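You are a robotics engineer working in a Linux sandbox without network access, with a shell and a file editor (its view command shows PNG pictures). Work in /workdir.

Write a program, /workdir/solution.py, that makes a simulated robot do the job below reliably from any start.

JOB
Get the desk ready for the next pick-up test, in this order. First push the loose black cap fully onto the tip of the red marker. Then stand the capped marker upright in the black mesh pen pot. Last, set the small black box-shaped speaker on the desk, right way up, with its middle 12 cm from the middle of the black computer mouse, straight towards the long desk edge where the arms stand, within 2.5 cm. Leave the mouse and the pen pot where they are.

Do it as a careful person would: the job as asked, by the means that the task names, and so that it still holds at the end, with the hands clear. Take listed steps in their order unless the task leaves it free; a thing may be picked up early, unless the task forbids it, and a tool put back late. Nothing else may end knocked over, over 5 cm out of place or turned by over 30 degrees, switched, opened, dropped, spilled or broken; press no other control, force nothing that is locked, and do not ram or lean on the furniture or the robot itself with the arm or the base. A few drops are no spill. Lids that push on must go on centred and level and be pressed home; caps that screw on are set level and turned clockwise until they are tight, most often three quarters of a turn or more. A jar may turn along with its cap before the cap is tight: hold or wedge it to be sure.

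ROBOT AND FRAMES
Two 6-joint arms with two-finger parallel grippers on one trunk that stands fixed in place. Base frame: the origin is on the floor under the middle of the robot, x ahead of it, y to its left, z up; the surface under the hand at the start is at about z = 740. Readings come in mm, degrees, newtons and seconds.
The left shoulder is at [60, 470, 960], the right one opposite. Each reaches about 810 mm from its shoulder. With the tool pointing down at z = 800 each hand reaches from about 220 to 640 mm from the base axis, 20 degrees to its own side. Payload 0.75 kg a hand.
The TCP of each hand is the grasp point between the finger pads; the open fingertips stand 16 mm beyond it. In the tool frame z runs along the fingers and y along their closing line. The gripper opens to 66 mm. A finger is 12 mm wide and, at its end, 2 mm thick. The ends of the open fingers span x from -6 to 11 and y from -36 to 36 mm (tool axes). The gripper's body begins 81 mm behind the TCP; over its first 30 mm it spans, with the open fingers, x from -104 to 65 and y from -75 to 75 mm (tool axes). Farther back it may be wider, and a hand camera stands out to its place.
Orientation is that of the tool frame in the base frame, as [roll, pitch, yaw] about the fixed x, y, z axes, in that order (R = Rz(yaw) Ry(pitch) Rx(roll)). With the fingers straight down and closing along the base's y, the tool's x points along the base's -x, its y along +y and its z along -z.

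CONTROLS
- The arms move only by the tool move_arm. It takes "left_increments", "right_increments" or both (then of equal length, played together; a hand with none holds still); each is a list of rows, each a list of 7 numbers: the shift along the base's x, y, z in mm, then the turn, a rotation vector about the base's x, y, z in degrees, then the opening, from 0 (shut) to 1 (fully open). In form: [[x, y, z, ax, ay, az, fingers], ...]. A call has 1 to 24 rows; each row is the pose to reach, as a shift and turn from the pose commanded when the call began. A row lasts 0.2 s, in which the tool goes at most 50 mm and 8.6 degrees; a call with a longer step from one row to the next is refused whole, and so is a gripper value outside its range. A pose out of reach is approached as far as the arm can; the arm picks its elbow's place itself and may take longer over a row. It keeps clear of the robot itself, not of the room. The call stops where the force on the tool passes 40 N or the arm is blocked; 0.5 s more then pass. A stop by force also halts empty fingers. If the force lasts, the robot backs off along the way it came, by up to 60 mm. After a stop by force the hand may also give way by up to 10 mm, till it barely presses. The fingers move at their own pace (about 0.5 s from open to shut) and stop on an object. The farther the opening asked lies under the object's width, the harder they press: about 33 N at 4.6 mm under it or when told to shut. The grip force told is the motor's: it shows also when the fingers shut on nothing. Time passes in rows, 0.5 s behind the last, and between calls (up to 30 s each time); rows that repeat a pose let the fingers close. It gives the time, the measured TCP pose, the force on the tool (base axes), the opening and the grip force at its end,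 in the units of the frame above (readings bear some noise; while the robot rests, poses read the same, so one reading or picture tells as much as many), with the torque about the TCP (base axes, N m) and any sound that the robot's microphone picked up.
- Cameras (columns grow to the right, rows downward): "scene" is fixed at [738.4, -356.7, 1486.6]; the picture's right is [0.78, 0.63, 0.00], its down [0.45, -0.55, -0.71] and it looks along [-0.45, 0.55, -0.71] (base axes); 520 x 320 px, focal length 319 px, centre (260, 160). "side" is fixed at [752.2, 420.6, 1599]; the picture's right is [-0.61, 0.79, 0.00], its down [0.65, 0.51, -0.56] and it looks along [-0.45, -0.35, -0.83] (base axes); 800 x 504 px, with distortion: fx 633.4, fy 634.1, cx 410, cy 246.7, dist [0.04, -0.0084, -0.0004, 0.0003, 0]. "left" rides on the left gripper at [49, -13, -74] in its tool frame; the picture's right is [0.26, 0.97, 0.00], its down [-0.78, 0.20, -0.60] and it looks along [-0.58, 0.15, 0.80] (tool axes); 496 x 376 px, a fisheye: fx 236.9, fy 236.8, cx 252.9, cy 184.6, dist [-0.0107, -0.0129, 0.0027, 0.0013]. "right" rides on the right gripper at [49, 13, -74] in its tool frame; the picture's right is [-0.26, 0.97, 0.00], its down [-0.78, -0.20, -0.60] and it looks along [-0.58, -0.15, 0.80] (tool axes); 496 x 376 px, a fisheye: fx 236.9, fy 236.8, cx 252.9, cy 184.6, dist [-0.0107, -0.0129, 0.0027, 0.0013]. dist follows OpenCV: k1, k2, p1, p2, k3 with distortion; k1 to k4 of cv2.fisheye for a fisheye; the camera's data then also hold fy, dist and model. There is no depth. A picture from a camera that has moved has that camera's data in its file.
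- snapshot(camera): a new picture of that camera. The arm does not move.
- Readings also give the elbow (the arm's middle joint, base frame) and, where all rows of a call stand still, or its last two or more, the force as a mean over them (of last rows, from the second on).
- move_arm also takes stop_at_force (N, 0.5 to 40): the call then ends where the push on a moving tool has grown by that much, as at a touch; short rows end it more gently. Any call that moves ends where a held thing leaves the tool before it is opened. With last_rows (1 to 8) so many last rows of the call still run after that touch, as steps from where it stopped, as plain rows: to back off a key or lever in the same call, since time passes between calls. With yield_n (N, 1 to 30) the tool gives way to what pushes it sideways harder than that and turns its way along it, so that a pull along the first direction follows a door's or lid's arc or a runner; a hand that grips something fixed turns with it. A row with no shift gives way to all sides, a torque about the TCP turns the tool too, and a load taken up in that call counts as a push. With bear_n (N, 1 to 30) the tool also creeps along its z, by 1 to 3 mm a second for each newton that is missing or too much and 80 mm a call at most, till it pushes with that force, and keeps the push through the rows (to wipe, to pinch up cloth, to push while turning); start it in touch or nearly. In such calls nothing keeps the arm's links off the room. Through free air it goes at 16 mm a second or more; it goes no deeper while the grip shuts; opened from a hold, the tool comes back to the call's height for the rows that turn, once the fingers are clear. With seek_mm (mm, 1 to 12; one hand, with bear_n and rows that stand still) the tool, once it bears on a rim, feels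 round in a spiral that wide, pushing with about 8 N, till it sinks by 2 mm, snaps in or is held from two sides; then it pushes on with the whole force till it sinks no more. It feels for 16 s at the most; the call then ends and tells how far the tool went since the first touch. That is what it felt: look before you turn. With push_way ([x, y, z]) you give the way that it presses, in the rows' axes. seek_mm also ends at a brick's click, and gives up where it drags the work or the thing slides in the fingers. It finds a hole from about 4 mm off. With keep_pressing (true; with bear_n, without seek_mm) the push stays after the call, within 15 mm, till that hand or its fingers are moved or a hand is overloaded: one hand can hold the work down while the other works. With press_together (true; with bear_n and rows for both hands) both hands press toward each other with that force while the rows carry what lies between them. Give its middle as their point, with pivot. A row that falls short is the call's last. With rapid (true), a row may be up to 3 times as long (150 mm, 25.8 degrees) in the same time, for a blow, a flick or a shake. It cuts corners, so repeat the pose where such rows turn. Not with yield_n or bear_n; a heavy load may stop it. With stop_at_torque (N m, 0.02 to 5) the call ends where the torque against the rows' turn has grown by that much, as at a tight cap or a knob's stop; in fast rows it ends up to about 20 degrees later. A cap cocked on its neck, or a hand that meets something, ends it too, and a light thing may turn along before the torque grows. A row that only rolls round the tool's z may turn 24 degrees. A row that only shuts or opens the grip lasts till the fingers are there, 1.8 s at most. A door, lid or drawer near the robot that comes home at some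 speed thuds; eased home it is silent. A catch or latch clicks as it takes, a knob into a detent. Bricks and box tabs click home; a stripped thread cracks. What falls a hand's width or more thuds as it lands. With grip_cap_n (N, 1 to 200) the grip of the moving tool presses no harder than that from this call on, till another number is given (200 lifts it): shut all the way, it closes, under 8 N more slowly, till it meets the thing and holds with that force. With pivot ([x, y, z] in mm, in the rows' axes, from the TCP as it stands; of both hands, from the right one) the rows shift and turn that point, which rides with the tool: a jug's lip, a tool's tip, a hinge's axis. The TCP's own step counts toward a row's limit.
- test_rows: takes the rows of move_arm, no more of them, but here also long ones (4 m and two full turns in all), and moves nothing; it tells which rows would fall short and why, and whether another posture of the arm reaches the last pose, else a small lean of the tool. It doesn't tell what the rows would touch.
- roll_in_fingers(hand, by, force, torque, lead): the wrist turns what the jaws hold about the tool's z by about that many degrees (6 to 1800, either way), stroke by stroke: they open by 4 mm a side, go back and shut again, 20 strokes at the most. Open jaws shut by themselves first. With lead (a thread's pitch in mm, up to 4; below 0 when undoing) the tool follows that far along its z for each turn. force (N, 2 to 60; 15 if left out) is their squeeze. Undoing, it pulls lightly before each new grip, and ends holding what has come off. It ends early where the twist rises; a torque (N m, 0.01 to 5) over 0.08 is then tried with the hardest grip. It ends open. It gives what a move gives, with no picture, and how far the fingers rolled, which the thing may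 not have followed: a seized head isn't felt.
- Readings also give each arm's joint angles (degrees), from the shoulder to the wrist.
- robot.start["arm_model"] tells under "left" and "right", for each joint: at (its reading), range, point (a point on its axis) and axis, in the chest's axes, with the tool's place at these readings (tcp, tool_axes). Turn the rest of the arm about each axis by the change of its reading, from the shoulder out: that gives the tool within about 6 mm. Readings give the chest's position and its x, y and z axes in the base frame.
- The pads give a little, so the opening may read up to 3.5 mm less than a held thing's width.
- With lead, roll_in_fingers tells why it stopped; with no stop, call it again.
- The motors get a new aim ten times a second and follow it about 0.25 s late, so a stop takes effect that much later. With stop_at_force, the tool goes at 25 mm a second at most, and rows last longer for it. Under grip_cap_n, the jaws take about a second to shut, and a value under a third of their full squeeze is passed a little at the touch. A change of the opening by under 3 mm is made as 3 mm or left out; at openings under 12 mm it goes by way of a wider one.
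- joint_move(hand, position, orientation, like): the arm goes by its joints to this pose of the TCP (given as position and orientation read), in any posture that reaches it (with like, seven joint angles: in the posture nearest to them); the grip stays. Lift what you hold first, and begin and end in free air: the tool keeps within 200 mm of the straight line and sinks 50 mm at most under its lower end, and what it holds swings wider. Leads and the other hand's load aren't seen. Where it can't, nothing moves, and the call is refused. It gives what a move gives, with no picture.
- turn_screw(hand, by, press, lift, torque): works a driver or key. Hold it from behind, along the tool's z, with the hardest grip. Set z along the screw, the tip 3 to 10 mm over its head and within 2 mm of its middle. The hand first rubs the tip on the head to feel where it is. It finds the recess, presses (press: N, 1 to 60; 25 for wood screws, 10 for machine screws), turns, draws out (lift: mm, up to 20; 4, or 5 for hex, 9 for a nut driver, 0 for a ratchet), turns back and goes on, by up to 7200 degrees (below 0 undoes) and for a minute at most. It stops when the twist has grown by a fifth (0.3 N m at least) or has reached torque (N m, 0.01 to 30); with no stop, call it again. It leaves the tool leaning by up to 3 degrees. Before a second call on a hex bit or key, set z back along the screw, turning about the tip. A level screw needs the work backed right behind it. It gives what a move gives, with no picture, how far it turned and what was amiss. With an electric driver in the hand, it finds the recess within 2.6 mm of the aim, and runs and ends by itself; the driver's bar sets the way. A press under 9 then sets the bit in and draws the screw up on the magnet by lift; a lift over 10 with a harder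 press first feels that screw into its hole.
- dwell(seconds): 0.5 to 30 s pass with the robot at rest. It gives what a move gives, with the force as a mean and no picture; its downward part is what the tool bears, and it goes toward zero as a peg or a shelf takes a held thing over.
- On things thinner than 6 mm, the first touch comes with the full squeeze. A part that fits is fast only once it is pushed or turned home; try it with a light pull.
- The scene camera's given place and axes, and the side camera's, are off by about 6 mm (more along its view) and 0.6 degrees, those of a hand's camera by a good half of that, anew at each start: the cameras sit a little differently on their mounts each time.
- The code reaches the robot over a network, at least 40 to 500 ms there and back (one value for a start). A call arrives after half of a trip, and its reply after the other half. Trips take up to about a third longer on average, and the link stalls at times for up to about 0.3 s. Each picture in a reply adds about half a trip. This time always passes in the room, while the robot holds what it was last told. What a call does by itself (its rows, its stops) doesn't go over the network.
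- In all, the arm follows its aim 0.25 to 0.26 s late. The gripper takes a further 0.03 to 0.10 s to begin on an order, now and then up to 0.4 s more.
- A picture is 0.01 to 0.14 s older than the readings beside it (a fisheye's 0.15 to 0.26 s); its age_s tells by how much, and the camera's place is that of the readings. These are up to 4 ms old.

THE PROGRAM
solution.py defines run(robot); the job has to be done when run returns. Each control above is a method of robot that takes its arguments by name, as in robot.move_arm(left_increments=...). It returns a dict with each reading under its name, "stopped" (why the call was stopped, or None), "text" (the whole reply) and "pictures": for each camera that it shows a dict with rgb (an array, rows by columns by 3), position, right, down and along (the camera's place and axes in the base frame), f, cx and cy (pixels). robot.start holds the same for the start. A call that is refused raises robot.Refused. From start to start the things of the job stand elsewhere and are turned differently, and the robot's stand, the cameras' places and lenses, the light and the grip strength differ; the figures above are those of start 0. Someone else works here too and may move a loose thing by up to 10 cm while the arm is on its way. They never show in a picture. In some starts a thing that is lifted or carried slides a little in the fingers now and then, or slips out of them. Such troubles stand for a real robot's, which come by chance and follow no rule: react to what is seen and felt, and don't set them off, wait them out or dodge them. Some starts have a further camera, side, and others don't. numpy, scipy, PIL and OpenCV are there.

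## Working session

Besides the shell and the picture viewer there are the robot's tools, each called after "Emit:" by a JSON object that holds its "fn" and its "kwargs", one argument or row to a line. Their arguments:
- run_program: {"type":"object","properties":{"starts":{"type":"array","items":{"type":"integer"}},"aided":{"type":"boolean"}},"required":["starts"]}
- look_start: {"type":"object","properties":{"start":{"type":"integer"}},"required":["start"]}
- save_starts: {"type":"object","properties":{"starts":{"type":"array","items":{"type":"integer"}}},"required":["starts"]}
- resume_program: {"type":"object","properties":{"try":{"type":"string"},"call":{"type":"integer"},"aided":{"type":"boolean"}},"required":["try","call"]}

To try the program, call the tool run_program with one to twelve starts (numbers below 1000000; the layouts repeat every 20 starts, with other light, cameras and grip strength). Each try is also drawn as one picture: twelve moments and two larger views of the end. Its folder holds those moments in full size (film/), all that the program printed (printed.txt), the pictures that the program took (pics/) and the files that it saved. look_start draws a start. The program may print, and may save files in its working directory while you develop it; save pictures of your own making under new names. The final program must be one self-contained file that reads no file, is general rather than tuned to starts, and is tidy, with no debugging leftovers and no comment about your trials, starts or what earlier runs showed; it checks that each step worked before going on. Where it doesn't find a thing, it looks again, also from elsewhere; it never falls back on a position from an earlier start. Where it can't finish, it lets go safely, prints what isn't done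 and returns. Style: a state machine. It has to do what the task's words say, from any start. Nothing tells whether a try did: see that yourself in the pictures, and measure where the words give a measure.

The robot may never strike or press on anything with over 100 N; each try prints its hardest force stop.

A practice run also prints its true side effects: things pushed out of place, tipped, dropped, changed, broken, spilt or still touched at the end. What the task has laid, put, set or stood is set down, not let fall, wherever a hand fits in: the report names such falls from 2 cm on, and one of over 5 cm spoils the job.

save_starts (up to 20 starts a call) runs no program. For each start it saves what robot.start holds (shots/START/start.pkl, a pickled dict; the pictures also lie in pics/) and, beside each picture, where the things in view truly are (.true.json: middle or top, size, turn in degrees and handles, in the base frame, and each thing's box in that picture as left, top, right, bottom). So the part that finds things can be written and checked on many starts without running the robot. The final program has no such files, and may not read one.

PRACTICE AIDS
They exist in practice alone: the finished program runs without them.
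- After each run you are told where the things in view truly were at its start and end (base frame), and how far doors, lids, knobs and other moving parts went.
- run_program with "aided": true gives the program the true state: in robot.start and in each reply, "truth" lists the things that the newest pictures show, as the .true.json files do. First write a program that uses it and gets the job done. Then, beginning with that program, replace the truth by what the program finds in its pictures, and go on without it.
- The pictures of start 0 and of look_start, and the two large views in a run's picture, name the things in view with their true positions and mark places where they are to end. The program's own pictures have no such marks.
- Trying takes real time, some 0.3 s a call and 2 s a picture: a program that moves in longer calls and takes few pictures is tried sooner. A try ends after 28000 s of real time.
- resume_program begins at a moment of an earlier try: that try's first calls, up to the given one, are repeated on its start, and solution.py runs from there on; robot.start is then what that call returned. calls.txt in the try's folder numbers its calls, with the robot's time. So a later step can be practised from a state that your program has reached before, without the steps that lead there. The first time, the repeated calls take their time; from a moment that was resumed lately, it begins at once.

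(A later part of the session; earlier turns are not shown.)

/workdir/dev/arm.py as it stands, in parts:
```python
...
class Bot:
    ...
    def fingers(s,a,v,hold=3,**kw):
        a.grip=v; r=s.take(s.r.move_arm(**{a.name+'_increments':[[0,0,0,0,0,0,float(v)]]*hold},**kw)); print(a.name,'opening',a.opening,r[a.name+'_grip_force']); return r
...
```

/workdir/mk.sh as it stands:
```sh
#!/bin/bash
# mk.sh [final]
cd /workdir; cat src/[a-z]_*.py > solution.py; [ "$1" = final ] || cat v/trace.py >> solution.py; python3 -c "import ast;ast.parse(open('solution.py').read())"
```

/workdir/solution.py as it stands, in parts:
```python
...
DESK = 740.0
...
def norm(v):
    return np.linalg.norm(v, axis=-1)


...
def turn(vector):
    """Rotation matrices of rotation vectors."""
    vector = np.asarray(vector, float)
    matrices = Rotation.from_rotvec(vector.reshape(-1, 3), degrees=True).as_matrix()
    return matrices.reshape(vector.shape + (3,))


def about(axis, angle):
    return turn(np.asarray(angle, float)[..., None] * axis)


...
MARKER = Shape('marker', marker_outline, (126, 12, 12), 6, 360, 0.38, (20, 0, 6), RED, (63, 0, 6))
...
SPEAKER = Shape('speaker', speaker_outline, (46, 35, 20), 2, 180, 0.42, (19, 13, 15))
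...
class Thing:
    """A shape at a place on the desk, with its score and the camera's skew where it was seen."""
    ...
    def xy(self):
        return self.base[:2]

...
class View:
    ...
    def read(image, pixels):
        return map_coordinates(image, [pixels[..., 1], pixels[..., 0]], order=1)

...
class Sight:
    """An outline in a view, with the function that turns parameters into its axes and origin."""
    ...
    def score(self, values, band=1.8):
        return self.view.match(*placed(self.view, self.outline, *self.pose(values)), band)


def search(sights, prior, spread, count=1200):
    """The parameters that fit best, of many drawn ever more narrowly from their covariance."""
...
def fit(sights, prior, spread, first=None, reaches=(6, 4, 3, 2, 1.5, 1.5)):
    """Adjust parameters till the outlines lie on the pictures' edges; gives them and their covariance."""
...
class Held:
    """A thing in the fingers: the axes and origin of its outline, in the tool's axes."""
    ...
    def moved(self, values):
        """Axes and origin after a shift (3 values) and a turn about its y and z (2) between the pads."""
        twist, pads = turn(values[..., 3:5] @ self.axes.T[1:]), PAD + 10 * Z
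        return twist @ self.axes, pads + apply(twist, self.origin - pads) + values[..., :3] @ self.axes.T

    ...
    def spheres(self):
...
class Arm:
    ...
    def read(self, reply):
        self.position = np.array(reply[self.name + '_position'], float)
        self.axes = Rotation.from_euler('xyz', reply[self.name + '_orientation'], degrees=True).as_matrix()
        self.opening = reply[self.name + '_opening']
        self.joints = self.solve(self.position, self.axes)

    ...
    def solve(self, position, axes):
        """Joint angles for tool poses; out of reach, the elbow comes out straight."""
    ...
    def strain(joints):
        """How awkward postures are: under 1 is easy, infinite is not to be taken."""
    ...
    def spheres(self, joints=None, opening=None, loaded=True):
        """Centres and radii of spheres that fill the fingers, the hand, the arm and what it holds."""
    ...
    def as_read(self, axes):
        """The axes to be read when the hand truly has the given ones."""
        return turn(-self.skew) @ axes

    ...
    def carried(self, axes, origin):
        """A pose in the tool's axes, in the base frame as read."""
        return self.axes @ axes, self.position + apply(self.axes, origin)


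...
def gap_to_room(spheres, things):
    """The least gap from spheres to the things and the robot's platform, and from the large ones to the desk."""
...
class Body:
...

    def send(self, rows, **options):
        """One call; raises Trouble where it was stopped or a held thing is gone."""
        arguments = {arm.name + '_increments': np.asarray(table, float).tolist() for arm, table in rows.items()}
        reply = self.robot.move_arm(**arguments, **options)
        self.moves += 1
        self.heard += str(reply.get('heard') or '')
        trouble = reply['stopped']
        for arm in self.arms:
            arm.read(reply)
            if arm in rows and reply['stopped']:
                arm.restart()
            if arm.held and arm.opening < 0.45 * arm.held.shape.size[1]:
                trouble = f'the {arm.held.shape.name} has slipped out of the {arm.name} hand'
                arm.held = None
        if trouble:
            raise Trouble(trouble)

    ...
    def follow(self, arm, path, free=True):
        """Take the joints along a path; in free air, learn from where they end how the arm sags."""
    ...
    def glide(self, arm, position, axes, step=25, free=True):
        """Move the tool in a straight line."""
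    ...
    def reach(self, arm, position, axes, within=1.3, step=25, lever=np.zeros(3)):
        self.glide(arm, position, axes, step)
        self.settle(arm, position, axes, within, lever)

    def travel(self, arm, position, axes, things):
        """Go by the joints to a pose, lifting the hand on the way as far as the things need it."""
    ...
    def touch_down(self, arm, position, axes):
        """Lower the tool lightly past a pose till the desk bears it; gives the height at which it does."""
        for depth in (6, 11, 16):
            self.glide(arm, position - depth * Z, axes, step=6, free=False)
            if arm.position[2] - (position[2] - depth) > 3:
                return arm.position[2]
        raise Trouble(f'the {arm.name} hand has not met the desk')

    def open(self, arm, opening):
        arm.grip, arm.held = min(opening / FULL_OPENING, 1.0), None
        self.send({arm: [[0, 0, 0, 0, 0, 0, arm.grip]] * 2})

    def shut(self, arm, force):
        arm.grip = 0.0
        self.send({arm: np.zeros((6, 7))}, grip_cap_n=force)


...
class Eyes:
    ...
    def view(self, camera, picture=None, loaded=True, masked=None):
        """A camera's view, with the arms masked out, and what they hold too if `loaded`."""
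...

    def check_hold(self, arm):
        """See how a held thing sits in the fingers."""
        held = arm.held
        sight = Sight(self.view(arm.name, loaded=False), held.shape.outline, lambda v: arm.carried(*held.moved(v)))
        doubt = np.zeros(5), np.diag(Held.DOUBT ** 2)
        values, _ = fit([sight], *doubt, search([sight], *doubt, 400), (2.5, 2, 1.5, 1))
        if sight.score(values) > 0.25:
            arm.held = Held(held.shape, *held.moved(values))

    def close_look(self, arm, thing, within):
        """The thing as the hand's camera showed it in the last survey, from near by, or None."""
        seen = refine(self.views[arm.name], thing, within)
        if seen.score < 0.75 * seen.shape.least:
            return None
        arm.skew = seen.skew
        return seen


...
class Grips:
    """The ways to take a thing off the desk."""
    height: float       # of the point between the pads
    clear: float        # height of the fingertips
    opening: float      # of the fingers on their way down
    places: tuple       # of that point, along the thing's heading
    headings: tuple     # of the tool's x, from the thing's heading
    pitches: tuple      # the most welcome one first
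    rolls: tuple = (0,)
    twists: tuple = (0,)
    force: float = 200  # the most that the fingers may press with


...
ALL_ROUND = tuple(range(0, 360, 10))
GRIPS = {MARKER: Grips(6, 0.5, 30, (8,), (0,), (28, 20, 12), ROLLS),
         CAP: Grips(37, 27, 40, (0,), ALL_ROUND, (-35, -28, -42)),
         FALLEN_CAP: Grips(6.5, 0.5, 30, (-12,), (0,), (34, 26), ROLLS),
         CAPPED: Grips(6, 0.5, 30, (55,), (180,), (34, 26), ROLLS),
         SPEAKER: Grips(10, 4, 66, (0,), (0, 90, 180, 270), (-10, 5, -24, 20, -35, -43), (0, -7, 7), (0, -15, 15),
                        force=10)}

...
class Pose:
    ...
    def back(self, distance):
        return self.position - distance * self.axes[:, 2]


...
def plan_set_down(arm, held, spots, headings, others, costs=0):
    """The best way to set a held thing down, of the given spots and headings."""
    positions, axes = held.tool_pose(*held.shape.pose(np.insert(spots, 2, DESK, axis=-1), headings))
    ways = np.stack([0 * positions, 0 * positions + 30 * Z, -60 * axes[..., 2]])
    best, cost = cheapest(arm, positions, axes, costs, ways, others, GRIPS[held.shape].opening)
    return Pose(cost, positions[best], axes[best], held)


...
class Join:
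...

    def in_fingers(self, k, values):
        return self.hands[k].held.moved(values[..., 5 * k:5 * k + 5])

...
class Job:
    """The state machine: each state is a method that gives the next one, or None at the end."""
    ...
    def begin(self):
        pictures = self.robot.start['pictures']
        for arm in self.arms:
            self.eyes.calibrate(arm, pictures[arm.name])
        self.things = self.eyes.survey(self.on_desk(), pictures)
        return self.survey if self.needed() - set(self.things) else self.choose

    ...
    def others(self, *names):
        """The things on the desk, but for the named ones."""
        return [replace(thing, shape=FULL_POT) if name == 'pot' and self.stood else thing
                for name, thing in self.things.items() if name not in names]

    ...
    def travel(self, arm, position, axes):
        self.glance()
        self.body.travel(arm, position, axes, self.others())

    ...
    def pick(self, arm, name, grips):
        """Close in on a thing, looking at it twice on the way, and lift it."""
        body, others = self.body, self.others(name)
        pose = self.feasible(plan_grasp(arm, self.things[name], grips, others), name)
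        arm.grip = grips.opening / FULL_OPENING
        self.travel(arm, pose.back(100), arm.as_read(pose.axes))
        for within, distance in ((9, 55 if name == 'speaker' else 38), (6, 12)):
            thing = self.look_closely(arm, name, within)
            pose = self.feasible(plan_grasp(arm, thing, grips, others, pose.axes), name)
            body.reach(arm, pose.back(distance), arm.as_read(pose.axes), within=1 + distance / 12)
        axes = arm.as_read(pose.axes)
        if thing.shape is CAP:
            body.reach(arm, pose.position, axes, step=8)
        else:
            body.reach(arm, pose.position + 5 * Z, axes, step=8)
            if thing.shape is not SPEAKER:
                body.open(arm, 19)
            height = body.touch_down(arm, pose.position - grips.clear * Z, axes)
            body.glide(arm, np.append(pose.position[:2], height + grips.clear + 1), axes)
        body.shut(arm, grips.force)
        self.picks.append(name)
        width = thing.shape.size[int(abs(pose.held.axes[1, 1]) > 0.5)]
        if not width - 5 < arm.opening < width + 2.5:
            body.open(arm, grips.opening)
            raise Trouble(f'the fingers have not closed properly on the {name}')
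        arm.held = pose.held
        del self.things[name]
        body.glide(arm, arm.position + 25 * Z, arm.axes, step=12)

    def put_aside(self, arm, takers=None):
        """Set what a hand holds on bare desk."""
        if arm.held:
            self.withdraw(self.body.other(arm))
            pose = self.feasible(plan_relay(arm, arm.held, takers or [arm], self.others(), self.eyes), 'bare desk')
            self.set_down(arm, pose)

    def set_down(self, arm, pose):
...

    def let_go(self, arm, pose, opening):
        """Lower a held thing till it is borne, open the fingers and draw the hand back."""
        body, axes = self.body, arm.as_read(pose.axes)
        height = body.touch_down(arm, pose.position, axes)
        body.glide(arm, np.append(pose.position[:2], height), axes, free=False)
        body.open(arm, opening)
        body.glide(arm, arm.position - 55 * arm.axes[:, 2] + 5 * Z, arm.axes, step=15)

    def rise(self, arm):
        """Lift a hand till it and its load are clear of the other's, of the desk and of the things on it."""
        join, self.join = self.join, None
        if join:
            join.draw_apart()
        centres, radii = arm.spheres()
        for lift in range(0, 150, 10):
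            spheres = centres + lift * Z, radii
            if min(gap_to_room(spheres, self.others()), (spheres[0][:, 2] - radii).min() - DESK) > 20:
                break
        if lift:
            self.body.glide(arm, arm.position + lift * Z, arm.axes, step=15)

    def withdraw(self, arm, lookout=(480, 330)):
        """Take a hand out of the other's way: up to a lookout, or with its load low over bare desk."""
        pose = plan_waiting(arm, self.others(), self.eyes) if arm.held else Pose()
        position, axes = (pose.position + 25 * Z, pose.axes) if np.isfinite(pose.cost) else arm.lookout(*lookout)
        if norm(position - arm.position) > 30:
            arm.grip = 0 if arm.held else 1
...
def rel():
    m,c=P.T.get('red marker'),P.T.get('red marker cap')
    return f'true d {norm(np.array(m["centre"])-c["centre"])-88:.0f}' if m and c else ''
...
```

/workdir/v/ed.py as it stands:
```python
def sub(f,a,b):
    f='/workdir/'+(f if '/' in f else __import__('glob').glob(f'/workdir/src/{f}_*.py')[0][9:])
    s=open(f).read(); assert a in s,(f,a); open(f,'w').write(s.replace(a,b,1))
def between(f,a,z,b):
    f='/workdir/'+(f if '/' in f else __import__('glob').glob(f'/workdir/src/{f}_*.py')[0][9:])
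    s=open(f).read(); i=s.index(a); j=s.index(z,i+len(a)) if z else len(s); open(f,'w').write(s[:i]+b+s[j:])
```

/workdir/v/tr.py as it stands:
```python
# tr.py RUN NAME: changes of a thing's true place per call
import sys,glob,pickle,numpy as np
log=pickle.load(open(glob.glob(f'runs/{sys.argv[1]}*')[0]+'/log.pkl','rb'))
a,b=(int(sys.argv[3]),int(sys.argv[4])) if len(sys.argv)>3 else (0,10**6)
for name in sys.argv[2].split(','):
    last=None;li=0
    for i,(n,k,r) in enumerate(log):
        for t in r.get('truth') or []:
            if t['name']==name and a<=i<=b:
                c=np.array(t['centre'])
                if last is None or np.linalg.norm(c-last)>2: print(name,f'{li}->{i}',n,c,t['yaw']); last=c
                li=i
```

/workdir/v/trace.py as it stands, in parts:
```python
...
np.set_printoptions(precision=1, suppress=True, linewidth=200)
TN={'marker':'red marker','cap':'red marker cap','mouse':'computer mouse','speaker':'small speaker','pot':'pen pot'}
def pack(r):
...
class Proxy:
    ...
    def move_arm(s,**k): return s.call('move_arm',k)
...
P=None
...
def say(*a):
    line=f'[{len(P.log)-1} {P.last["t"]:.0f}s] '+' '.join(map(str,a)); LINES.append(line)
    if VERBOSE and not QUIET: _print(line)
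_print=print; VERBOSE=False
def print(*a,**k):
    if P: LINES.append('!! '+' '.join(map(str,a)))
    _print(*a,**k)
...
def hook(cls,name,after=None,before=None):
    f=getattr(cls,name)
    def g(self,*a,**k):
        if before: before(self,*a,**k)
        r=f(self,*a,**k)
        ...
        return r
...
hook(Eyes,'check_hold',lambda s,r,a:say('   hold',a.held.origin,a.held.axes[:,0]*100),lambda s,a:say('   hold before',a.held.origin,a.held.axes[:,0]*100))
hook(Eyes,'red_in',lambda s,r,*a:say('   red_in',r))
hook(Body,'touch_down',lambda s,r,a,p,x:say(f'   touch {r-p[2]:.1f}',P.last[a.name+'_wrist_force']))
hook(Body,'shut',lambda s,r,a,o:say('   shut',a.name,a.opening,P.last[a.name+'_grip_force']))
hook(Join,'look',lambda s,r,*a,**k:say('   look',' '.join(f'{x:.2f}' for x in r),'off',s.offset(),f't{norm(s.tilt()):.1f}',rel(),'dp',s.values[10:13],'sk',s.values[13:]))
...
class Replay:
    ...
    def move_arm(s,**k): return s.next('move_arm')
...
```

```bash
cd /workdir; python3 - <<'E'
exec(open('v/ed.py').read())
sub('f',"""    force: float = 200  # the most that the fingers may press with
""","")
sub('f',"""(0, -7, 7), (0, -15, 15),
                        force=10)}""","""(0, -7, 7), (0, -15, 15))}""")
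sub('d',"""    def shut(self, arm, force):
        arm.grip = 0.0
        self.send({arm: np.zeros((6, 7))}, grip_cap_n=force)""","""    def shut(self, arm):
        arm.grip = 0.0
        self.send({arm: np.zeros((6, 7))})""")
sub('d',"def send(self, rows, **options):","def send(self, rows):")
sub('d',"move_arm(**arguments, **options)","move_arm(**arguments)")
sub('h',"body.shut(arm, grips.force)","body.shut(arm)")
between('e',"    def check_hold(self, arm):","    def close_look(",'''    def in_fingers(self, arm, held, shifts, doubt):
        """Fits of a thing between the fingers, from each of some shifts along its own axes: score and values."""
        sight = Sight(self.view(arm.name, loaded=False), held.shape.outline, lambda v: arm.carried(*held.moved(v)))
        priors = [(np.append(shift, [0, 0]), np.diag(doubt ** 2)) for shift in shifts]
        fits = [fit([sight], *prior, search([sight], *prior, 400), (2.5, 2, 1.5, 1))[0] for prior in priors]
        return [(sight.score(values), values) for values in fits]

    def check_hold(self, arm):
        """See how a held thing sits in the fingers."""
        (score, values), = self.in_fingers(arm, arm.held, [np.zeros(3)], Held.DOUBT)
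        if score > 0.25:
            arm.held = Held(arm.held.shape, *arm.held.moved(values))

    def left_behind(self, arm, held, rise):
        """Whether a thing has stayed on the desk, while the hand that let go of it has risen."""
        risen, stayed = self.in_fingers(arm, held, [np.zeros(3), -rise * Z], np.array([4, 4, 1.2, 3, 3]))
        return stayed[0] > risen[0]

''')
between('h',"    def let_go(self, arm, pose, opening):","    def rise(",'''    def let_go(self, arm, pose, opening):
        """Lower a held thing till it is borne, open the fingers and draw the hand back."""
        body, axes = self.body, arm.as_read(pose.axes)
        position = np.append(pose.position[:2], body.touch_down(arm, pose.position, axes))
        body.glide(arm, position, axes, free=False)
        if pose.held.shape is SPEAKER:
            self.work_loose(arm, position, axes)
        body.open(arm, opening)
        body.glide(arm, arm.position - 55 * arm.axes[:, 2] + 5 * Z, arm.axes, step=15)

    def work_loose(self, arm, position, axes):
        """Part the fingers a little, and rock the speaker on the desk for as long as its frame hangs on one."""
        body, held = self.body, arm.held
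        foot = position + axes @ held.origin
        rocked = [(foot + rock @ (position - foot) - 10 * Z, rock @ axes) for rock in about(axes[:, 1], [22, -22])]
        body.open(arm, arm.opening + 13)
        rocked = [pose for pose in rocked if np.isfinite(arm.strain(arm.solve(*pose)))
                  and gap_to_room(arm.spheres(arm.solve(*pose)), self.others()) > 0]
        for pose in [*rocked * 4, None]:
            body.reach(arm, position + 16 * Z, axes, within=3, step=8)
            if self.eyes.left_behind(arm, held, arm.position[2] - position[2]) or not pose:
                return
            for stage in ((position - 3 * Z, axes), pose, (position, axes)):
                body.glide(arm, *stage, step=8, free=False)

''')
sub('v/trace.py',"lambda s,r,a,o:say('   shut'","lambda s,r,a:say('   shut'")
sub('v/trace.py',"hook(Eyes,'red_in'","hook(Eyes,'in_fingers',lambda s,r,a,h,sh,d:len(sh)>1 and say('   in_fingers',[(round(float(x),2),v) for x,v in r],P.T.get('small speaker',{}).get('centre')))\nhook(Eyes,'red_in'")
E
cat > dev/x7.py <<'E'
def exp(j):
    j.begin(); b=j.body; arm=j.arms[0]; rng=np.random.default_rng(int(j.things['mouse'].xy[0]*100)); notes=[]
    j.eyes.cameras=['left']; j.withdraw(j.arms[1])
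    def glance(): j.eyes.views={'left':j.eyes.view('left')}
    j.travel=lambda a,p,x:b.travel(a,p,x,j.others()); j.glance=glance
    tr=lambda:(np.array(P.T['small speaker']['centre']),P.T['small speaker']['yaw'],P.T['small speaker']['tilt'])
    def after(s,r,a,h,sh,d):
        if len(sh)>1: notes.append(f'{r[1][0]-r[0][0]:+.1f}'.replace('0.','.')+('^' if tr()[0][2]>756 else ''))
    hook(Eyes,'in_fingers',after)
    for n in range(200):
        if len(P.log)>2000: break
        pitch=[-28,-40,-10,-35,15][n%5]
        c,y,t=tr()
        if t>20 or c[2]>755: notes.append(f'tipped {t} {c}'); break
        j.things['speaker']=Thing(SPEAKER,np.r_[c[:2],DESK],y)
        g=replace(GRIPS[SPEAKER],pitches=(pitch,),headings=(90,270) if n%3==0 else (0,180))
        try:
            j.pick(arm,'speaker',g); held=arm.held; notes.append(f'|{pitch}')
            spot=np.array([470,150.]); pose=plan_set_down(arm,held,np.tile(spot,(36,1)),np.array(ALL_ROUND),j.others(),rng.random(36)*3)
            j.travel(arm,pose.position+20*Z,arm.as_read(pose.axes)); b.reach(arm,pose.position+10*Z,arm.as_read(pose.axes),within=2)
            axes=arm.as_read(pose.axes); h=b.touch_down(arm,pose.position,axes); home=np.append(pose.position[:2],h); b.glide(arm,home,axes,free=False)
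            for k in range(10):
                w=arm.opening; c0,y0,t0=tr(); b.open(arm,w+13); c1,y1,t1=tr(); drag=(c1-c0)@arm.axes[:,1]
                if abs(drag)>2.5 or k==9: break
                b.glide(arm,home+rng.normal(0,1,3)*[1.,1.,0.5]+Z,turn(rng.normal(0,1.5,3))@axes,free=False); b.shut(arm)
                b.follow(arm,[arm.solve(home+10*Z,axes),arm.solve(home-1*Z,axes)],free=False)
            if abs(drag)>2.5: notes.append('D')
            arm.held=held; arm.opening=w; j.work_loose(arm,home,axes); b.open(arm,66)
            b.glide(arm,arm.position-55*arm.axes[:,2]+5*Z,arm.axes,step=15)
        except Trouble as e:
            notes.append(f'{{{str(e)[9:25]}}}')
            if sum('{' in x for x in notes)>14: break
            if arm.held: j.put_aside(arm)
            j.rise(arm)
    _print(' '.join(notes)); JOB.picks=[]
Job.run=exp
E
./mk.sh; cat dev/x7.py >> solution.py
```

```text
(no output)
```

Emit:
{"fn": "run_program", "kwargs": {
  "starts": [6,26],
  "aided": true
}}

```text
start 6: the program ran to its end; ended at 2985 s after 2000 calls; force stops 0; side effects: none; picture: runs/024_start6/film.png
truly, at the start (base frame, mm): red marker middle [413.0, 50.0, 746.0], turned -90.0 degrees; pen pot middle [291.0, 280.0, 789.0], turned -48.0 degrees; small speaker middle [495.0, 214.0, 750.0], turned 103.0 degrees; desk top [595.0, -300.0, 740.0], turned -90.0 degrees; computer mouse middle [641.0, -59.0, 760.0], turned -89.0 degrees; red marker cap middle [500.0, 30.0, 765.0], turned -90.0 degrees; main mouse button middle [667.0, -45.0, 763.0], turned to -0.0 degrees (shut 0.0, open 2.0); mouse mat middle [520.0, 370.0, 742.0], turned -87.0 degrees; menu mouse button middle [671.0, -70.0, 762.0], turned to -0.0 degrees (shut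 0.0, open 2.0); scroll wheel middle [672.0, -57.0, 761.0], turned to -0.0 degrees (shut 0.0, open 360.0); small usb plug middle [592.0, -312.0, 772.0], turned -2.0 degrees; usb cable middle [665.0, -185.0, 747.0]
truly, at the end (base frame, mm): red marker middle [413.0, 50.0, 746.0], turned -90.0 degrees; pen pot middle [291.0, 280.0, 789.0], turned -48.0 degrees; small speaker middle [460.0, 126.0, 750.0], turned 56.0 degrees; desk top [595.0, -300.0, 740.0], turned -90.0 degrees; computer mouse middle [641.0, -59.0, 760.0], turned -89.0 degrees; red marker cap middle [500.0, 30.0, 765.0], turned -90.0 degrees; mouse mat middle [520.0, 370.0, 742.0], turned -87.0 degrees; main mouse button middle [667.0, -45.0, 763.0], turned to -0.0 degrees (shut 0.0, open 2.0); scroll wheel middle [672.0, -57.0, 761.0], turned to -0.0 degrees (shut 0.0, open 360.0); menu mouse button middle [671.0, -70.0, 762.0], turned to -0.0 degrees (shut 0.0, open 2.0); menu key middle [822.0, 184.0, 760.0], slid to -0.0 (shut 0.0, open 2.0); alt key middle [822.0, 165.0, 760.0], slid to -0.0 (shut 0.0, open 2.0); fn key middle [821.0, 203.0, 760.0], slid to -0.0 (shut 0.0, open 2.0); ctrl key middle [821.0, 224.0, 760.0], slid to -0.0 (shut 0.0, open 2.0); first lead plug middle [506.0, -526.0, 756.0], turned -70.0 degrees; first signal lead middle [534.0, -520.0, 779.0]
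truly, parts that move: main mouse button turns from 0 (shut) to 2 (open) degrees: -0 at the start, -0 to -0 on the way, -0 at the end; menu mouse button turns from 0 (shut) to 2 (open) degrees: -0 at the start, -0 to -0 on the way, -0 at the end; scroll wheel turns from 0 (shut) to 360 (open) degrees: -0 at the start, -0 to -0 on the way, -0 at the end; board usb socket slides from 0 (shut) to 0 (open) mm: 0 at the start, 0 to 0 on the way, 0 at the end; board power socket slides from 0 (shut) to 0 (open) mm: 0 at the start, 0 to 0 on the way, 0 at the end; fn key slides from 0 (shut) to 2 (open) mm: -0 at the start, -0 to -0 on the way, -0 at the end; ctrl key slides from 0 (shut) to 2 (open) mm: -0 at the start, -0 to -0 on the way, -0 at the end; menu key slides from 0 (shut) to 2 (open) mm: -0 at the start, -0 to -0 on the way, -0 at the end
|-28 D +.4 |-40 +.3 |-10 +.4 |-35 D -.5^ +.5 |15 +.3 |-28 +.4 |-40 D +.5 |-10 D +.4 |-35 +.4 |15 +.3 |-28 D +.2 |-40 +.4 |-10 D +.4 |-35 D +.2 |15 +.2 |-28 +.2 {er has slipped o} |-10 D +.4 |-35 D -.3^ +.5 |15 +.5 |-28 D +.2 |-40 +.5 |-10 +.4 |-35 D -.4^ +.5 |15 +.2 |-28 D +.4 |-40 +.2 |-10 D +.4 |-35 D -.4^ +.4 |15 D +.4 |-28 +.4 |-40 D -.7^ +.2 |-10 D +.4 |-35 +.2 |15 +.3 |-28 +.3 |-40 D +.5 |-10 D +.4 |-35 D -.3^ +.4 |15 +.6 |-28 D -.2 -.2 -.2 -.1 -.0 -.1 -.0 -.2 -.1
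2001 calls, picks [] pecks 0

start 26: the program ran to its end; ended at 3058 s after 2057 calls; force stops 0; side effects: none; picture: runs/024_start26/film.png
truly, at the start (base frame, mm): red marker middle [413.0, 50.0, 746.0], turned -90.0 degrees; pen pot middle [291.0, 280.0, 789.0], turned -48.0 degrees; small speaker middle [495.0, 214.0, 750.0], turned 103.0 degrees; desk top [595.0, -300.0, 740.0], turned -90.0 degrees; computer mouse middle [641.0, -58.0, 760.0], turned -89.0 degrees; red marker cap middle [500.0, 30.0, 765.0], turned -90.0 degrees; mouse mat middle [520.0, 370.0, 742.0], turned -87.0 degrees; main mouse button middle [667.0, -45.0, 763.0], turned to -0.0 degrees (shut 0.0, open 2.0); menu mouse button middle [671.0, -70.0, 762.0], turned to -0.0 degrees (shut 0.0, open 2.0); scroll wheel middle [672.0, -57.0, 761.0], turned to -0.0 degrees (shut 0.0, open 360.0); small usb plug middle [592.0, -312.0, 772.0], turned -2.0 degrees; usb cable middle [665.0, -185.0, 747.0]
truly, at the end (base frame, mm): red marker middle [390.0, 162.0, 746.0], turned -61.0 degrees; pen pot middle [291.0, 280.0, 789.0], turned -48.0 degrees; small speaker middle [469.0, 150.0, 750.0], turned 142.0 degrees; desk top [595.0, -300.0, 740.0], turned -90.0 degrees; computer mouse middle [641.0, -58.0, 760.0], turned -89.0 degrees; red marker cap middle [474.0, -16.0, 746.0], turned -165.0 degrees; mouse mat middle [520.0, 370.0, 742.0], turned -87.0 degrees; main mouse button middle [667.0, -45.0, 763.0], turned to -0.0 degrees (shut 0.0, open 2.0); scroll wheel middle [672.0, -57.0, 761.0], turned to -0.0 degrees (shut 0.0, open 360.0); menu mouse button middle [671.0, -70.0, 762.0], turned to -0.0 degrees (shut 0.0, open 2.0); menu key middle [822.0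, 184.0, 760.0], slid to -0.0 (shut 0.0, open 2.0); alt key middle [822.0, 165.0, 760.0], slid to -0.0 (shut 0.0, open 2.0); fn key middle [821.0, 203.0, 760.0], slid to -0.0 (shut 0.0, open 2.0); ctrl key middle [821.0, 225.0, 760.0], slid to -0.0 (shut 0.0, open 2.0); space key middle [823.0, 101.0, 760.0], slid to -0.0 (shut 0.0, open 2.0); laptop middle [827.0, 94.0, 750.0], turned -89.0 degrees
truly, parts that move: main mouse button turns from 0 (shut) to 2 (open) degrees: -0 at the start, -0 to -0 on the way, -0 at the end; menu mouse button turns from 0 (shut) to 2 (open) degrees: -0 at the start, -0 to -0 on the way, -0 at the end; scroll wheel turns from 0 (shut) to 360 (open) degrees: -0 at the start, -0 to -0 on the way, -0 at the end; fn key slides from 0 (shut) to 2 (open) mm: -0 at the start, -0 to -0 on the way, -0 at the end; ctrl key slides from 0 (shut) to 2 (open) mm: -0 at the start, -0 to -0 on the way, -0 at the end; menu key slides from 0 (shut) to 2 (open) mm: -0 at the start, -0 to -0 on the way, -0 at the end; second charger bay slides from 0 (shut) to 0 (open) mm: -0 at the start, -0 to -0 on the way, -0 at the end; alt key slides from 0 (shut) to 2 (open) mm: -0 at the start, -0 to -0 on the way, -0 at the end
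|-28 D +.3 |-40 +.6 |-10 +.4 |-35 +.3 |15 +.5 |-28 D +.3 |-40 +.3 |-10 +.3 |-35 D -.3^ +.4 |15 D -.1 +.4 |-28 D +.5 |-40 D -.4^ +.3 |-10 +.6 |-35 +.2 |15 +.3 {er has slipped o} |-40 +.2 |-10 D +.4 |-35 D -.3^ +.3 |15 D +.3 |-28 {er has slipped o} {wrist cannot fol} |-10 +.4 |-35 D -.4^ +.5 |15 +.2 |-28 +.2 |-40 +.3 |-10 D +.3 |-35 D -.4^ +.1 |15 D +.4 |-28 +.2 |-40 +.5 |-10 D +.4 |-35 -.2 -.2 -.2 -.2 -.2 |15 D +.4 |-28 +.3 {er has slipped o} |-10 +.5 |-35 D +.4 |15 +.4 |-28 +.3 |-40 D -.2^ +.3 |-10 D +.4 |-35 +.2 |15 D +.3 |-28 +.4
2058 calls, picks [] pecks 0
```

```bash
cd /workdir; cat > v/slip.py <<'E'
import sys,glob,pickle,numpy as np
from scipy.spatial.transform import Rotation as Ro
np.set_printoptions(precision=1,suppress=True)
for run in sys.argv[1:]:
  for d in sorted(glob.glob(f'runs/{run}*')):
    log=pickle.load(open(d+'/log.pkl','rb')); S=None; rows=[]; was=66
    for i,(n,k,r) in enumerate(log):
        for t in r.get('truth') or []:
            if 'speaker' in t['name']: S=t
        if n!='move_arm': continue
        h='left' if 'left_increments' in k else 'right'
        v=k[h+'_increments'][-1][6]; p=np.array(r[h+'_position']); R=Ro.from_euler('xyz',r[h+'_orientation'],degrees=True).as_matrix()
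        rows.append(f"{i} g{v:.1f} w{r[h+'_opening']} rel{(np.array(S['centre'])-p)@R} z{S['centre'][2]-750:.0f} yaw{S['yaw']:.0f} tilt{S['tilt']} up{R[2]*10} tcp{p[2]:.0f} {(r['stopped'] or '')[:20]}")
        if v==0 and 25<was<50 and r[h+'_opening']<20: print(d); print('\n'.join(rows[-4:]))
        was=r[h+'_opening'] if v==0 else 66
E
python3 v/slip.py 024; python3 v/tr.py 024_start26 'red marker,red marker cap' | head -12
```

```text
runs/024_start26
762 g1.0 w65.8 rel[ 4.3 -2.7  6.9] z0 yaw-108 tilt0 up[-4.7 -0.  -8.8] tcp758 
763 g1.0 w66.0 rel[ 2.  -5.5 10.4] z0 yaw-108 tilt0 up[-4.5  0.1 -8.9] tcp760 
764 g0.0 w44.4 rel[ 1.8 -6.6 10.9] z0 yaw-108 tilt1 up[-4.5  0.1 -8.9] tcp761 
765 g0.0 w0.0 rel[ 9.6 -0.9 35.6] z0 yaw-115 tilt0 up[-4.5  0.1 -8.9] tcp786 stopped in row 4 (le
runs/024_start26
934 g1.0 w65.8 rel[ 2.7 -0.3 13.7] z0 yaw80 tilt0 up[-4.8  0.  -8.8] tcp763 
935 g0.0 w33.2 rel[ 3.9 -2.5 13.7] z0 yaw79 tilt1 up[-4.8  0.  -8.8] tcp764 
936 g0.0 w33.2 rel[ 3.6 -3.1 14.2] z24 yaw80 tilt1 up[-4.8  0.  -8.8] tcp788 
937 g0.0 w0.0 rel[-40.9  -8.9 138.2] z0 yaw-141 tilt0 up[-4.8  0.2 -8.8] tcp852 stopped in row 6 (le
runs/024_start26
1639 g1.0 w65.0 rel[ 6.8 -6.2 13.5] z0 yaw-138 tilt0 up[-6.7 -1.2 -7.4] tcp764 
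1640 g1.0 w65.6 rel[ 6.3 -2.8 18.5] z0 yaw-138 tilt0 up[-6.5 -1.3 -7.5] tcp768 
1641 g0.0 w46.0 rel[ 3.2 -2.8 20.6] z2 yaw-145 tilt4 up[-6.5 -1.4 -7.4] tcp769 
1642 g0.0 w0.0 rel[23.9 -2.2 37.6] z0 yaw-158 tilt0 up[-6.6 -1.4 -7.4] tcp793 stopped in row 4 (le
runs/024_start6
794 g1.0 w65.1 rel[ 5.1 -2.1  5.9] z0 yaw156 tilt0 up[-6.4 -0.  -7.7] tcp758 
795 g1.0 w65.9 rel[ 5.9 -5.1 10.6] z0 yaw156 tilt0 up[-6.3  0.1 -7.8] tcp762 
796 g0.0 w34.3 rel[ 6.1 -7.2 11.9] z0 yaw167 tilt1 up[-6.3  0.2 -7.8] tcp763 
797 g0.0 w0.0 rel[ 21.5 -20.8  31.1] z0 yaw164 tilt0 up[-6.3  0.1 -7.7] tcp788 stopped in row 4 (le
red marker 0->0 start [413.  50. 746.] -90.0
red marker 936->937 move_arm [403.  54. 746.] -80.0
red marker 949->950 move_arm [401.  56. 747.] -82.0
red marker 950->951 move_arm [402.  54. 746.] -84.0
red marker 954->955 move_arm [403.  47. 746.] -89.0
red marker 955->956 move_arm [401.  46. 766.] -89.0
red marker 956->957 move_arm [402. 150. 772.] -82.0
red marker 957->958 move_arm [404. 147. 764.] -82.0
red marker 958->959 move_arm [402. 149. 759.] -83.0
red marker 959->960 move_arm [405. 150. 751.] -84.0
red marker 960->961 move_arm [402. 152. 753.] -84.0
red marker 961->962 move_arm [401. 155. 746.] -82.0
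```

```bash
cd /workdir; cat > dev/x8.py <<'E'
def exp(j):
    j.begin(); b=j.body; arm=j.arms[0]; rng=np.random.default_rng(1); notes=[]
    j.eyes.cameras=['left']; j.withdraw(j.arms[1])
    def glance(): j.eyes.views={'left':j.eyes.view('left')}
    j.travel=lambda a,p,x:b.travel(a,p,x,j.others()); j.glance=glance
    tr=lambda n:(np.array(P.T[n]['centre']),P.T[n]['yaw'],P.T[n]['tilt'])
    for n in range(60):
        name='marker'
        c,y,t=tr('red marker'); j.things[name]=Thing(MARKER,np.r_[c[:2],DESK],y+90)
        try:
            j.pick(arm,name,GRIPS[MARKER]); held=arm.held; rel=lambda:(tr('red marker')[0]-arm.position)@arm.axes
            r0=rel(); p0=arm.position; a0=arm.axes
            b.glide(arm,p0+30*Z+[-30,20,0],a0); b.glide(arm,p0+10*Z+[0,-20,0],a0); r1=rel()
            notes.append('.' if norm(r1-r0)<4 else f'(slide {norm(r1-r0):.0f})')
            pose=plan_set_down(arm,held,np.array([[400,60.]]),np.array([0.]),j.others())
            b.reach(arm,pose.position+10*Z,arm.as_read(pose.axes),within=2); j.let_go(arm,pose,30)
        except Trouble as e:
            notes.append(f'{{{n} {str(e)[4:25]}}}')
            if sum('{' in x for x in notes)>14: break
            if arm.held: b.open(arm,30)
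            j.rise(arm)
    _print(''.join(notes)); JOB.picks=[]
Job.run=exp
E
./mk.sh; cat dev/x8.py >> solution.py
```

```text
(no output)
```

Emit:
{"fn": "run_program", "kwargs": {
  "starts": [7],
  "aided": true
}}

```text
start 7: the program ran to its end; ended at 1481 s after 1127 calls; force stops 0; side effects: none; picture: runs/025_start7/film.png
truly, at the start (base frame, mm): red marker middle [413.0, 0.0, 746.0], turned -90.0 degrees; pen pot middle [355.0, 294.0, 789.0], turned 42.0 degrees; small speaker middle [521.0, 143.0, 750.0], turned 22.0 degrees; desk top [595.0, -350.0, 740.0], turned -90.0 degrees; computer mouse middle [452.0, -123.0, 760.0], turned -89.0 degrees; main mouse button middle [478.0, -110.0, 763.0], turned to -0.0 degrees (shut 0.0, open 2.0); scroll wheel middle [483.0, -122.0, 761.0], turned to -0.0 degrees (shut 0.0, open 360.0); menu mouse button middle [482.0, -135.0, 762.0], turned to -0.0 degrees (shut 0.0, open 2.0); red marker cap middle [500.0, -20.0, 765.0], turned -90.0 degrees; small usb plug middle [592.0, -362.0, 772.0], turned -2.0 degrees; mouse mat middle [520.0, 320.0, 742.0], turned -87.0 degrees; usb cable middle [665.0, -235.0, 747.0]
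truly, at the end (base frame, mm): red marker middle [401.0, 63.0, 746.0], turned -91.0 degrees; pen pot middle [355.0, 294.0, 789.0], turned 42.0 degrees; small speaker middle [521.0, 143.0, 750.0], turned 22.0 degrees; desk top [595.0, -350.0, 740.0], turned -90.0 degrees; computer mouse middle [452.0, -123.0, 760.0], turned -89.0 degrees; red marker cap middle [500.0, -20.0, 765.0], turned -90.0 degrees; main mouse button middle [478.0, -110.0, 763.0], turned to -0.0 degrees (shut 0.0, open 2.0); scroll wheel middle [483.0, -122.0, 761.0], turned to -0.0 degrees (shut 0.0, open 360.0); menu mouse button middle [482.0, -135.0, 762.0], turned to -0.0 degrees (shut 0.0, open 2.0); mouse mat middle [520.0, 320.0, 742.0], turned -87.0 degrees; small usb plug middle [592.0, -362.0, 772.0], turned -2.0 degrees; wide tape strip middle [551.0, -526.0, 740.0], turned -90.0 degrees; wired breadboard middle [526.0, -594.0, 744.0], turned -70.0 degrees; second board lead middle [629.0, -524.0, 812.0]; green circuit board middle [626.0, -443.0, 769.0], turned -92.0 degrees; usb cable middle [665.0, -235.0, 747.0]
truly, parts that move: main mouse button turns from 0 (shut) to 2 (open) degrees: -0 at the start, -0 to -0 on the way, -0 at the end; scroll wheel turns from 0 (shut) to 360 (open) degrees: -0 at the start, -0 to -0 on the way, -0 at the end; menu mouse button turns from 0 (shut) to 2 (open) degrees: -0 at the start, -0 to -0 on the way, -0 at the end
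............................................................
1128 calls, picks [] pecks 0
```

```bash
cd /workdir; python3 v/slip.py 019 021 | cut -c1-110
```

```text
runs/019_start7
10 g1.0 w66.0 rel[1.7 2.3 7.1] z0 yaw22 tilt0 up[-1.3 -0.2 -9.9] tcp757 
11 g0.0 w33.7 rel[-0.7  2.   7.3] z0 yaw22 tilt1 up[-1.2 -0.1 -9.9] tcp757 
12 g0.0 w33.7 rel[-0.7  2.4  7.7] z19 yaw22 tilt1 up[-1.1  0.1 -9.9] tcp777 
13 g0.0 w9.9 rel[-6.5 -0.9 84.7] z0 yaw-3 tilt180 up[-1.7 -0.9 -9.8] tcp832 stopped in row 5 (le
runs/021_start7
422 g1.0 w66.0 rel[0.1 0.7 8.3] z0 yaw179 tilt0 up[-6.6 -0.2 -7.5] tcp756 
423 g0.0 w33.1 rel[ 0.4 -0.2  8.8] z0 yaw179 tilt0 up[-6.6 -0.2 -7.5] tcp757 
424 g0.0 w33.1 rel[0.5 0.3 8.6] z22 yaw179 tilt1 up[-6.6 -0.1 -7.5] tcp779 
425 g0.0 w0.0 rel[11.2 10.6 87.2] z0 yaw-148 tilt0 up[-6.9 -0.7 -7.2] tcp821 stopped in row 5 (le
runs/021_start7
499 g1.0 w66.0 rel[8.9 4.6 6.2] z0 yaw168 tilt0 up[-1.4 -0.3 -9.9] tcp758 
500 g0.0 w33.7 rel[5.6 2.7 6.7] z0 yaw168 tilt0 up[-1.3 -0.3 -9.9] tcp758 
501 g0.0 w33.7 rel[5.9 3.3 6.9] z17 yaw168 tilt1 up[-1.1 -0.2 -9.9] tcp774 
502 g0.0 w18.3 rel[-18. -69.  92.] z0 yaw170 tilt180 up[-2.1 -0.6 -9.8] tcp832 stopped in row 6 (le
runs/021_start7
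511 g1.0 w65.8 rel[5.9 1.6 8.8] z0 yaw170 tilt180 up[-4.9 -0.2 -8.7] tcp761 
512 g0.0 w34.3 rel[ 0.7  2.3 11.8] z0 yaw154 tilt179 up[-4.9 -0.2 -8.7] tcp761 
513 g0.0 w34.2 rel[ 0.6  2.3 11.1] z10 yaw155 tilt178 up[-4.6 -0.3 -8.9] tcp770 
514 g0.0 w0.0 rel[34.8 11.6 68.7] z0 yaw120 tilt180 up[-5.1 -0.3 -8.6] tcp827 stopped in row 9 (le
runs/021_start7
523 g1.0 w65.9 rel[ 8.9 -8.4  7.9] z0 yaw120 tilt180 up[-7.1  0.1 -7.1] tcp762 
524 g0.0 w34.3 rel[ 7.3 -4.4  9.4] z0 yaw121 tilt180 up[-7.1  0.2 -7. ] tcp762 
525 g0.0 w34.3 rel[ 8.5 -4.4  8.9] z0 yaw121 tilt179 up[-6.9  0.  -7.3] tcp762 
526 g0.0 w10.7 rel[21.3  5.1 69.5] z0 yaw134 tilt180 up[-7.   0.5 -7.1] tcp814 stopped in row 6 (le
runs/021_start7
645 g1.0 w66.0 rel[-2.5  2.6  9.4] z0 yaw111 tilt180 up[-6.  -0.3 -8. ] tcp756 
646 g1.0 w66.0 rel[-3.6 -0.4 11.2] z0 yaw111 tilt180 up[-5.9 -0.3 -8.1] tcp757 
647 g0.0 w45.1 rel[-3.8 -0.4 12. ] z0 yaw111 tilt180 up[-5.8 -0.3 -8.1] tcp758 
648 g0.0 w0.0 rel[ 10.  -11.5  32.7] z0 yaw104 tilt180 up[-5.8 -0.2 -8.1] tcp782 stopped in row 4 (le
```

```bash
cd /workdir; cat > dev/x9.py <<'E'
def exp(j):
    j.begin(); b=j.body; arm=j.arms[0]; rng=np.random.default_rng(1); notes=[]
    j.eyes.cameras=['left']; j.withdraw(j.arms[1])
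    def glance(): j.eyes.views={'left':j.eyes.view('left')}
    j.travel=lambda a,p,x:b.travel(a,p,x,j.others()); j.glance=glance
    tr=lambda n='small speaker':(np.array(P.T[n]['centre']),P.T[n]['yaw'],P.T[n]['tilt'])
    for n in range(48):
        c,y,t=tr(); j.things['speaker']=Thing(SPEAKER,np.r_[c[:2],DESK],y); k=-1
        if 20<t<160: notes.append('side'); break
        clear=[0.5,5][n%2]; pitch=[-10,-35][n//2%2]
        try:
            j.pick(arm,'speaker',replace(GRIPS[SPEAKER],pitches=(pitch,),clear=clear,headings=(0,180),rolls=(0,))); held=arm.held; rel=lambda:(tr()[0]-arm.position)@arm.axes
            r0=rel(); p0=arm.position; a0=arm.axes
            pose=plan_set_down(arm,held,np.tile([500,170.],(36,1)),np.array(ALL_ROUND),j.others(),rng.random(36)*3)
            for k in range(4):
                q=arm.joints; b.follow(arm,[q+[0,-f,0,0,0,0] for f in (3,6,9)]+[q+[0,-9,0,0,0,f] for f in (7,14,21,14,7,0)]+[q+[0,-f,0,0,0,0] for f in (6,3,0)])
            r1=rel(); notes.append('.' if norm(r1-r0)<4 else f'(slide {norm(r1-r0):.0f})'); k=9
            j.set_down(arm,pose)
        except Trouble as e:
            notes.append(f'{{{n} c{clear} p{pitch} k{k} t{tr()[2]} {str(e)[-20:]}}}')
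            if sum('{' in x for x in notes)>14: break
            if arm.held: b.open(arm,66)
            j.rise(arm)
    _print(''.join(notes)); JOB.picks=[]
Job.run=exp
E
./mk.sh; cat dev/x9.py >> solution.py
```

```text
(no output)
```

Emit:
{"fn": "run_program", "kwargs": {
  "starts": [7,27],
  "aided": true
}}

```text
start 7: the program ran to its end; ended at 2205 s after 1287 calls; force stops 0; side effects: none; picture: runs/026_start7/film.png
truly, at the start (base frame, mm): red marker middle [413.0, 0.0, 746.0], turned -90.0 degrees; pen pot middle [355.0, 294.0, 789.0], turned 42.0 degrees; small speaker middle [521.0, 143.0, 750.0], turned 22.0 degrees; desk top [595.0, -350.0, 740.0], turned -90.0 degrees; computer mouse middle [452.0, -123.0, 760.0], turned -89.0 degrees; main mouse button middle [478.0, -110.0, 763.0], turned to -0.0 degrees (shut 0.0, open 2.0); scroll wheel middle [483.0, -122.0, 761.0], turned to -0.0 degrees (shut 0.0, open 360.0); menu mouse button middle [482.0, -135.0, 762.0], turned to -0.0 degrees (shut 0.0, open 2.0); red marker cap middle [500.0, -20.0, 765.0], turned -90.0 degrees; small usb plug middle [592.0, -362.0, 772.0], turned -2.0 degrees; mouse mat middle [520.0, 320.0, 742.0], turned -87.0 degrees; usb cable middle [665.0, -235.0, 747.0]
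truly, at the end (base frame, mm): red marker middle [413.0, 0.0, 746.0], turned -90.0 degrees; pen pot middle [355.0, 294.0, 789.0], turned 42.0 degrees; small speaker middle [505.0, 170.0, 750.0], turned -149.0 degrees; desk top [595.0, -350.0, 740.0], turned -90.0 degrees; computer mouse middle [452.0, -123.0, 760.0], turned -89.0 degrees; red marker cap middle [500.0, -20.0, 765.0], turned -90.0 degrees; mouse mat middle [522.0, 330.0, 742.0], turned -89.0 degrees; main mouse button middle [478.0, -110.0, 763.0], turned to -0.0 degrees (shut 0.0, open 2.0); scroll wheel middle [483.0, -122.0, 761.0], turned to -0.0 degrees (shut 0.0, open 360.0); menu mouse button middle [482.0, -135.0, 762.0], turned to -0.0 degrees (shut 0.0, open 2.0); fn key middle [821.0, 153.0, 760.0], slid to -0.0 (shut 0.0, open 2.0); ctrl key middle [821.0, 175.0, 760.0], slid to -0.0 (shut 0.0, open 2.0); menu key middle [822.0, 134.0, 760.0], slid to -0.0 (shut 0.0, open 2.0); alt key middle [822.0, 115.0, 760.0], slid to -0.0 (shut 0.0, open 2.0); second charger bay middle [746.0, 380.0, 757.0], slid to -0.0 (shut 0.0, open 0.0); space key middle [823.0, 51.0, 760.0], slid to -0.0 (shut 0.0, open 2.0)
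truly, parts that move: main mouse button turns from 0 (shut) to 2 (open) degrees: -0 at the start, -0 to -0 on the way, -0 at the end; scroll wheel turns from 0 (shut) to 360 (open) degrees: -0 at the start, -0 to -0 on the way, -0 at the end; menu mouse button turns from 0 (shut) to 2 (open) degrees: -0 at the start, -0 to -0 on the way, -0 at the end; fn key slides from 0 (shut) to 2 (open) mm: -0 at the start, -0 to -0 on the way, -0 at the end; menu key slides from 0 (shut) to 2 (open) mm: -0 at the start, -0 to -0 on the way, -0 at the end; ctrl key slides from 0 (shut) to 2 (open) mm: -0 at the start, -0 to -0 on the way, -0 at the end; alt key slides from 0 (shut) to 2 (open) mm: -0 at the start, -0 to -0 on the way, -0 at the end; space key slides from 0 (shut) to 2 (open) mm: -0 at the start, -0 to -0 on the way, -0 at the end
...(slide 6).......{11 c5 p-35 k2 t0 out of the left hand}......................(slide 18)(slide 6)....(slide 6)..(slide 5)....
1288 calls, picks [] pecks 0

start 27: the program ran to its end; ended at 2257 s after 1358 calls; force stops 0; side effects: none; picture: runs/026_start27/film.png
truly, at the start (base frame, mm): red marker middle [413.0, 0.0, 746.0], turned -90.0 degrees; pen pot middle [355.0, 294.0, 789.0], turned 42.0 degrees; small speaker middle [521.0, 143.0, 750.0], turned 22.0 degrees; desk top [595.0, -350.0, 740.0], turned -90.0 degrees; computer mouse middle [452.0, -123.0, 760.0], turned -89.0 degrees; main mouse button middle [478.0, -110.0, 763.0], turned to -0.0 degrees (shut 0.0, open 2.0); scroll wheel middle [483.0, -122.0, 761.0], turned to -0.0 degrees (shut 0.0, open 360.0); menu mouse button middle [482.0, -135.0, 762.0], turned to -0.0 degrees (shut 0.0, open 2.0); red marker cap middle [500.0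, -20.0, 765.0], turned -90.0 degrees; small usb plug middle [592.0, -362.0, 772.0], turned -2.0 degrees; usb cable middle [665.0, -235.0, 747.0]
truly, at the end (base frame, mm): red marker middle [413.0, 0.0, 746.0], turned -90.0 degrees; pen pot middle [355.0, 294.0, 789.0], turned 42.0 degrees; small speaker middle [504.0, 172.0, 750.0], turned -149.0 degrees; desk top [595.0, -350.0, 740.0], turned -90.0 degrees; computer mouse middle [452.0, -123.0, 760.0], turned -89.0 degrees; red marker cap middle [500.0, -20.0, 765.0], turned -90.0 degrees; mouse mat middle [523.0, 319.0, 742.0], turned -86.0 degrees; main mouse button middle [478.0, -110.0, 763.0], turned to -0.0 degrees (shut 0.0, open 2.0); scroll wheel middle [483.0, -122.0, 761.0], turned to -0.0 degrees (shut 0.0, open 360.0); menu mouse button middle [482.0, -135.0, 762.0], turned to -0.0 degrees (shut 0.0, open 2.0); fn key middle [821.0, 153.0, 760.0], slid to -0.0 (shut 0.0, open 2.0); ctrl key middle [821.0, 175.0, 760.0], slid to -0.0 (shut 0.0, open 2.0); menu key middle [822.0, 134.0, 760.0], slid to -0.0 (shut 0.0, open 2.0); alt key middle [822.0, 115.0, 760.0], slid to -0.0 (shut 0.0, open 2.0); space key middle [823.0, 51.0, 760.0], slid to -0.0 (shut 0.0, open 2.0); shift key middle [841.0, 165.0, 760.0], slid to -0.0 (shut 0.0, open 2.0)
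truly, parts that move: main mouse button turns from 0 (shut) to 2 (open) degrees: -0 at the start, -0 to -0 on the way, -0 at the end; scroll wheel turns from 0 (shut) to 360 (open) degrees: -0 at the start, -0 to -0 on the way, -0 at the end; menu mouse button turns from 0 (shut) to 2 (open) degrees: -0 at the start, -0 to -0 on the way, -0 at the end; fn key slides from 0 (shut) to 2 (open) mm: -0 at the start, -0 to -0 on the way, -0 at the end; menu key slides from 0 (shut) to 2 (open) mm: -0 at the start, -0 to -0 on the way, -0 at the end; ctrl key slides from 0 (shut) to 2 (open) mm: -0 at the start, -0 to -0 on the way, -0 at the end; alt key slides from 0 (shut) to 2 (open) mm: -0 at the start, -0 to -0 on the way, -0 at the end; space key slides from 0 (shut) to 2 (open) mm: -0 at the start, -0 to -0 on the way, -0 at the end
................................................
1359 calls, picks [] pecks 0
```

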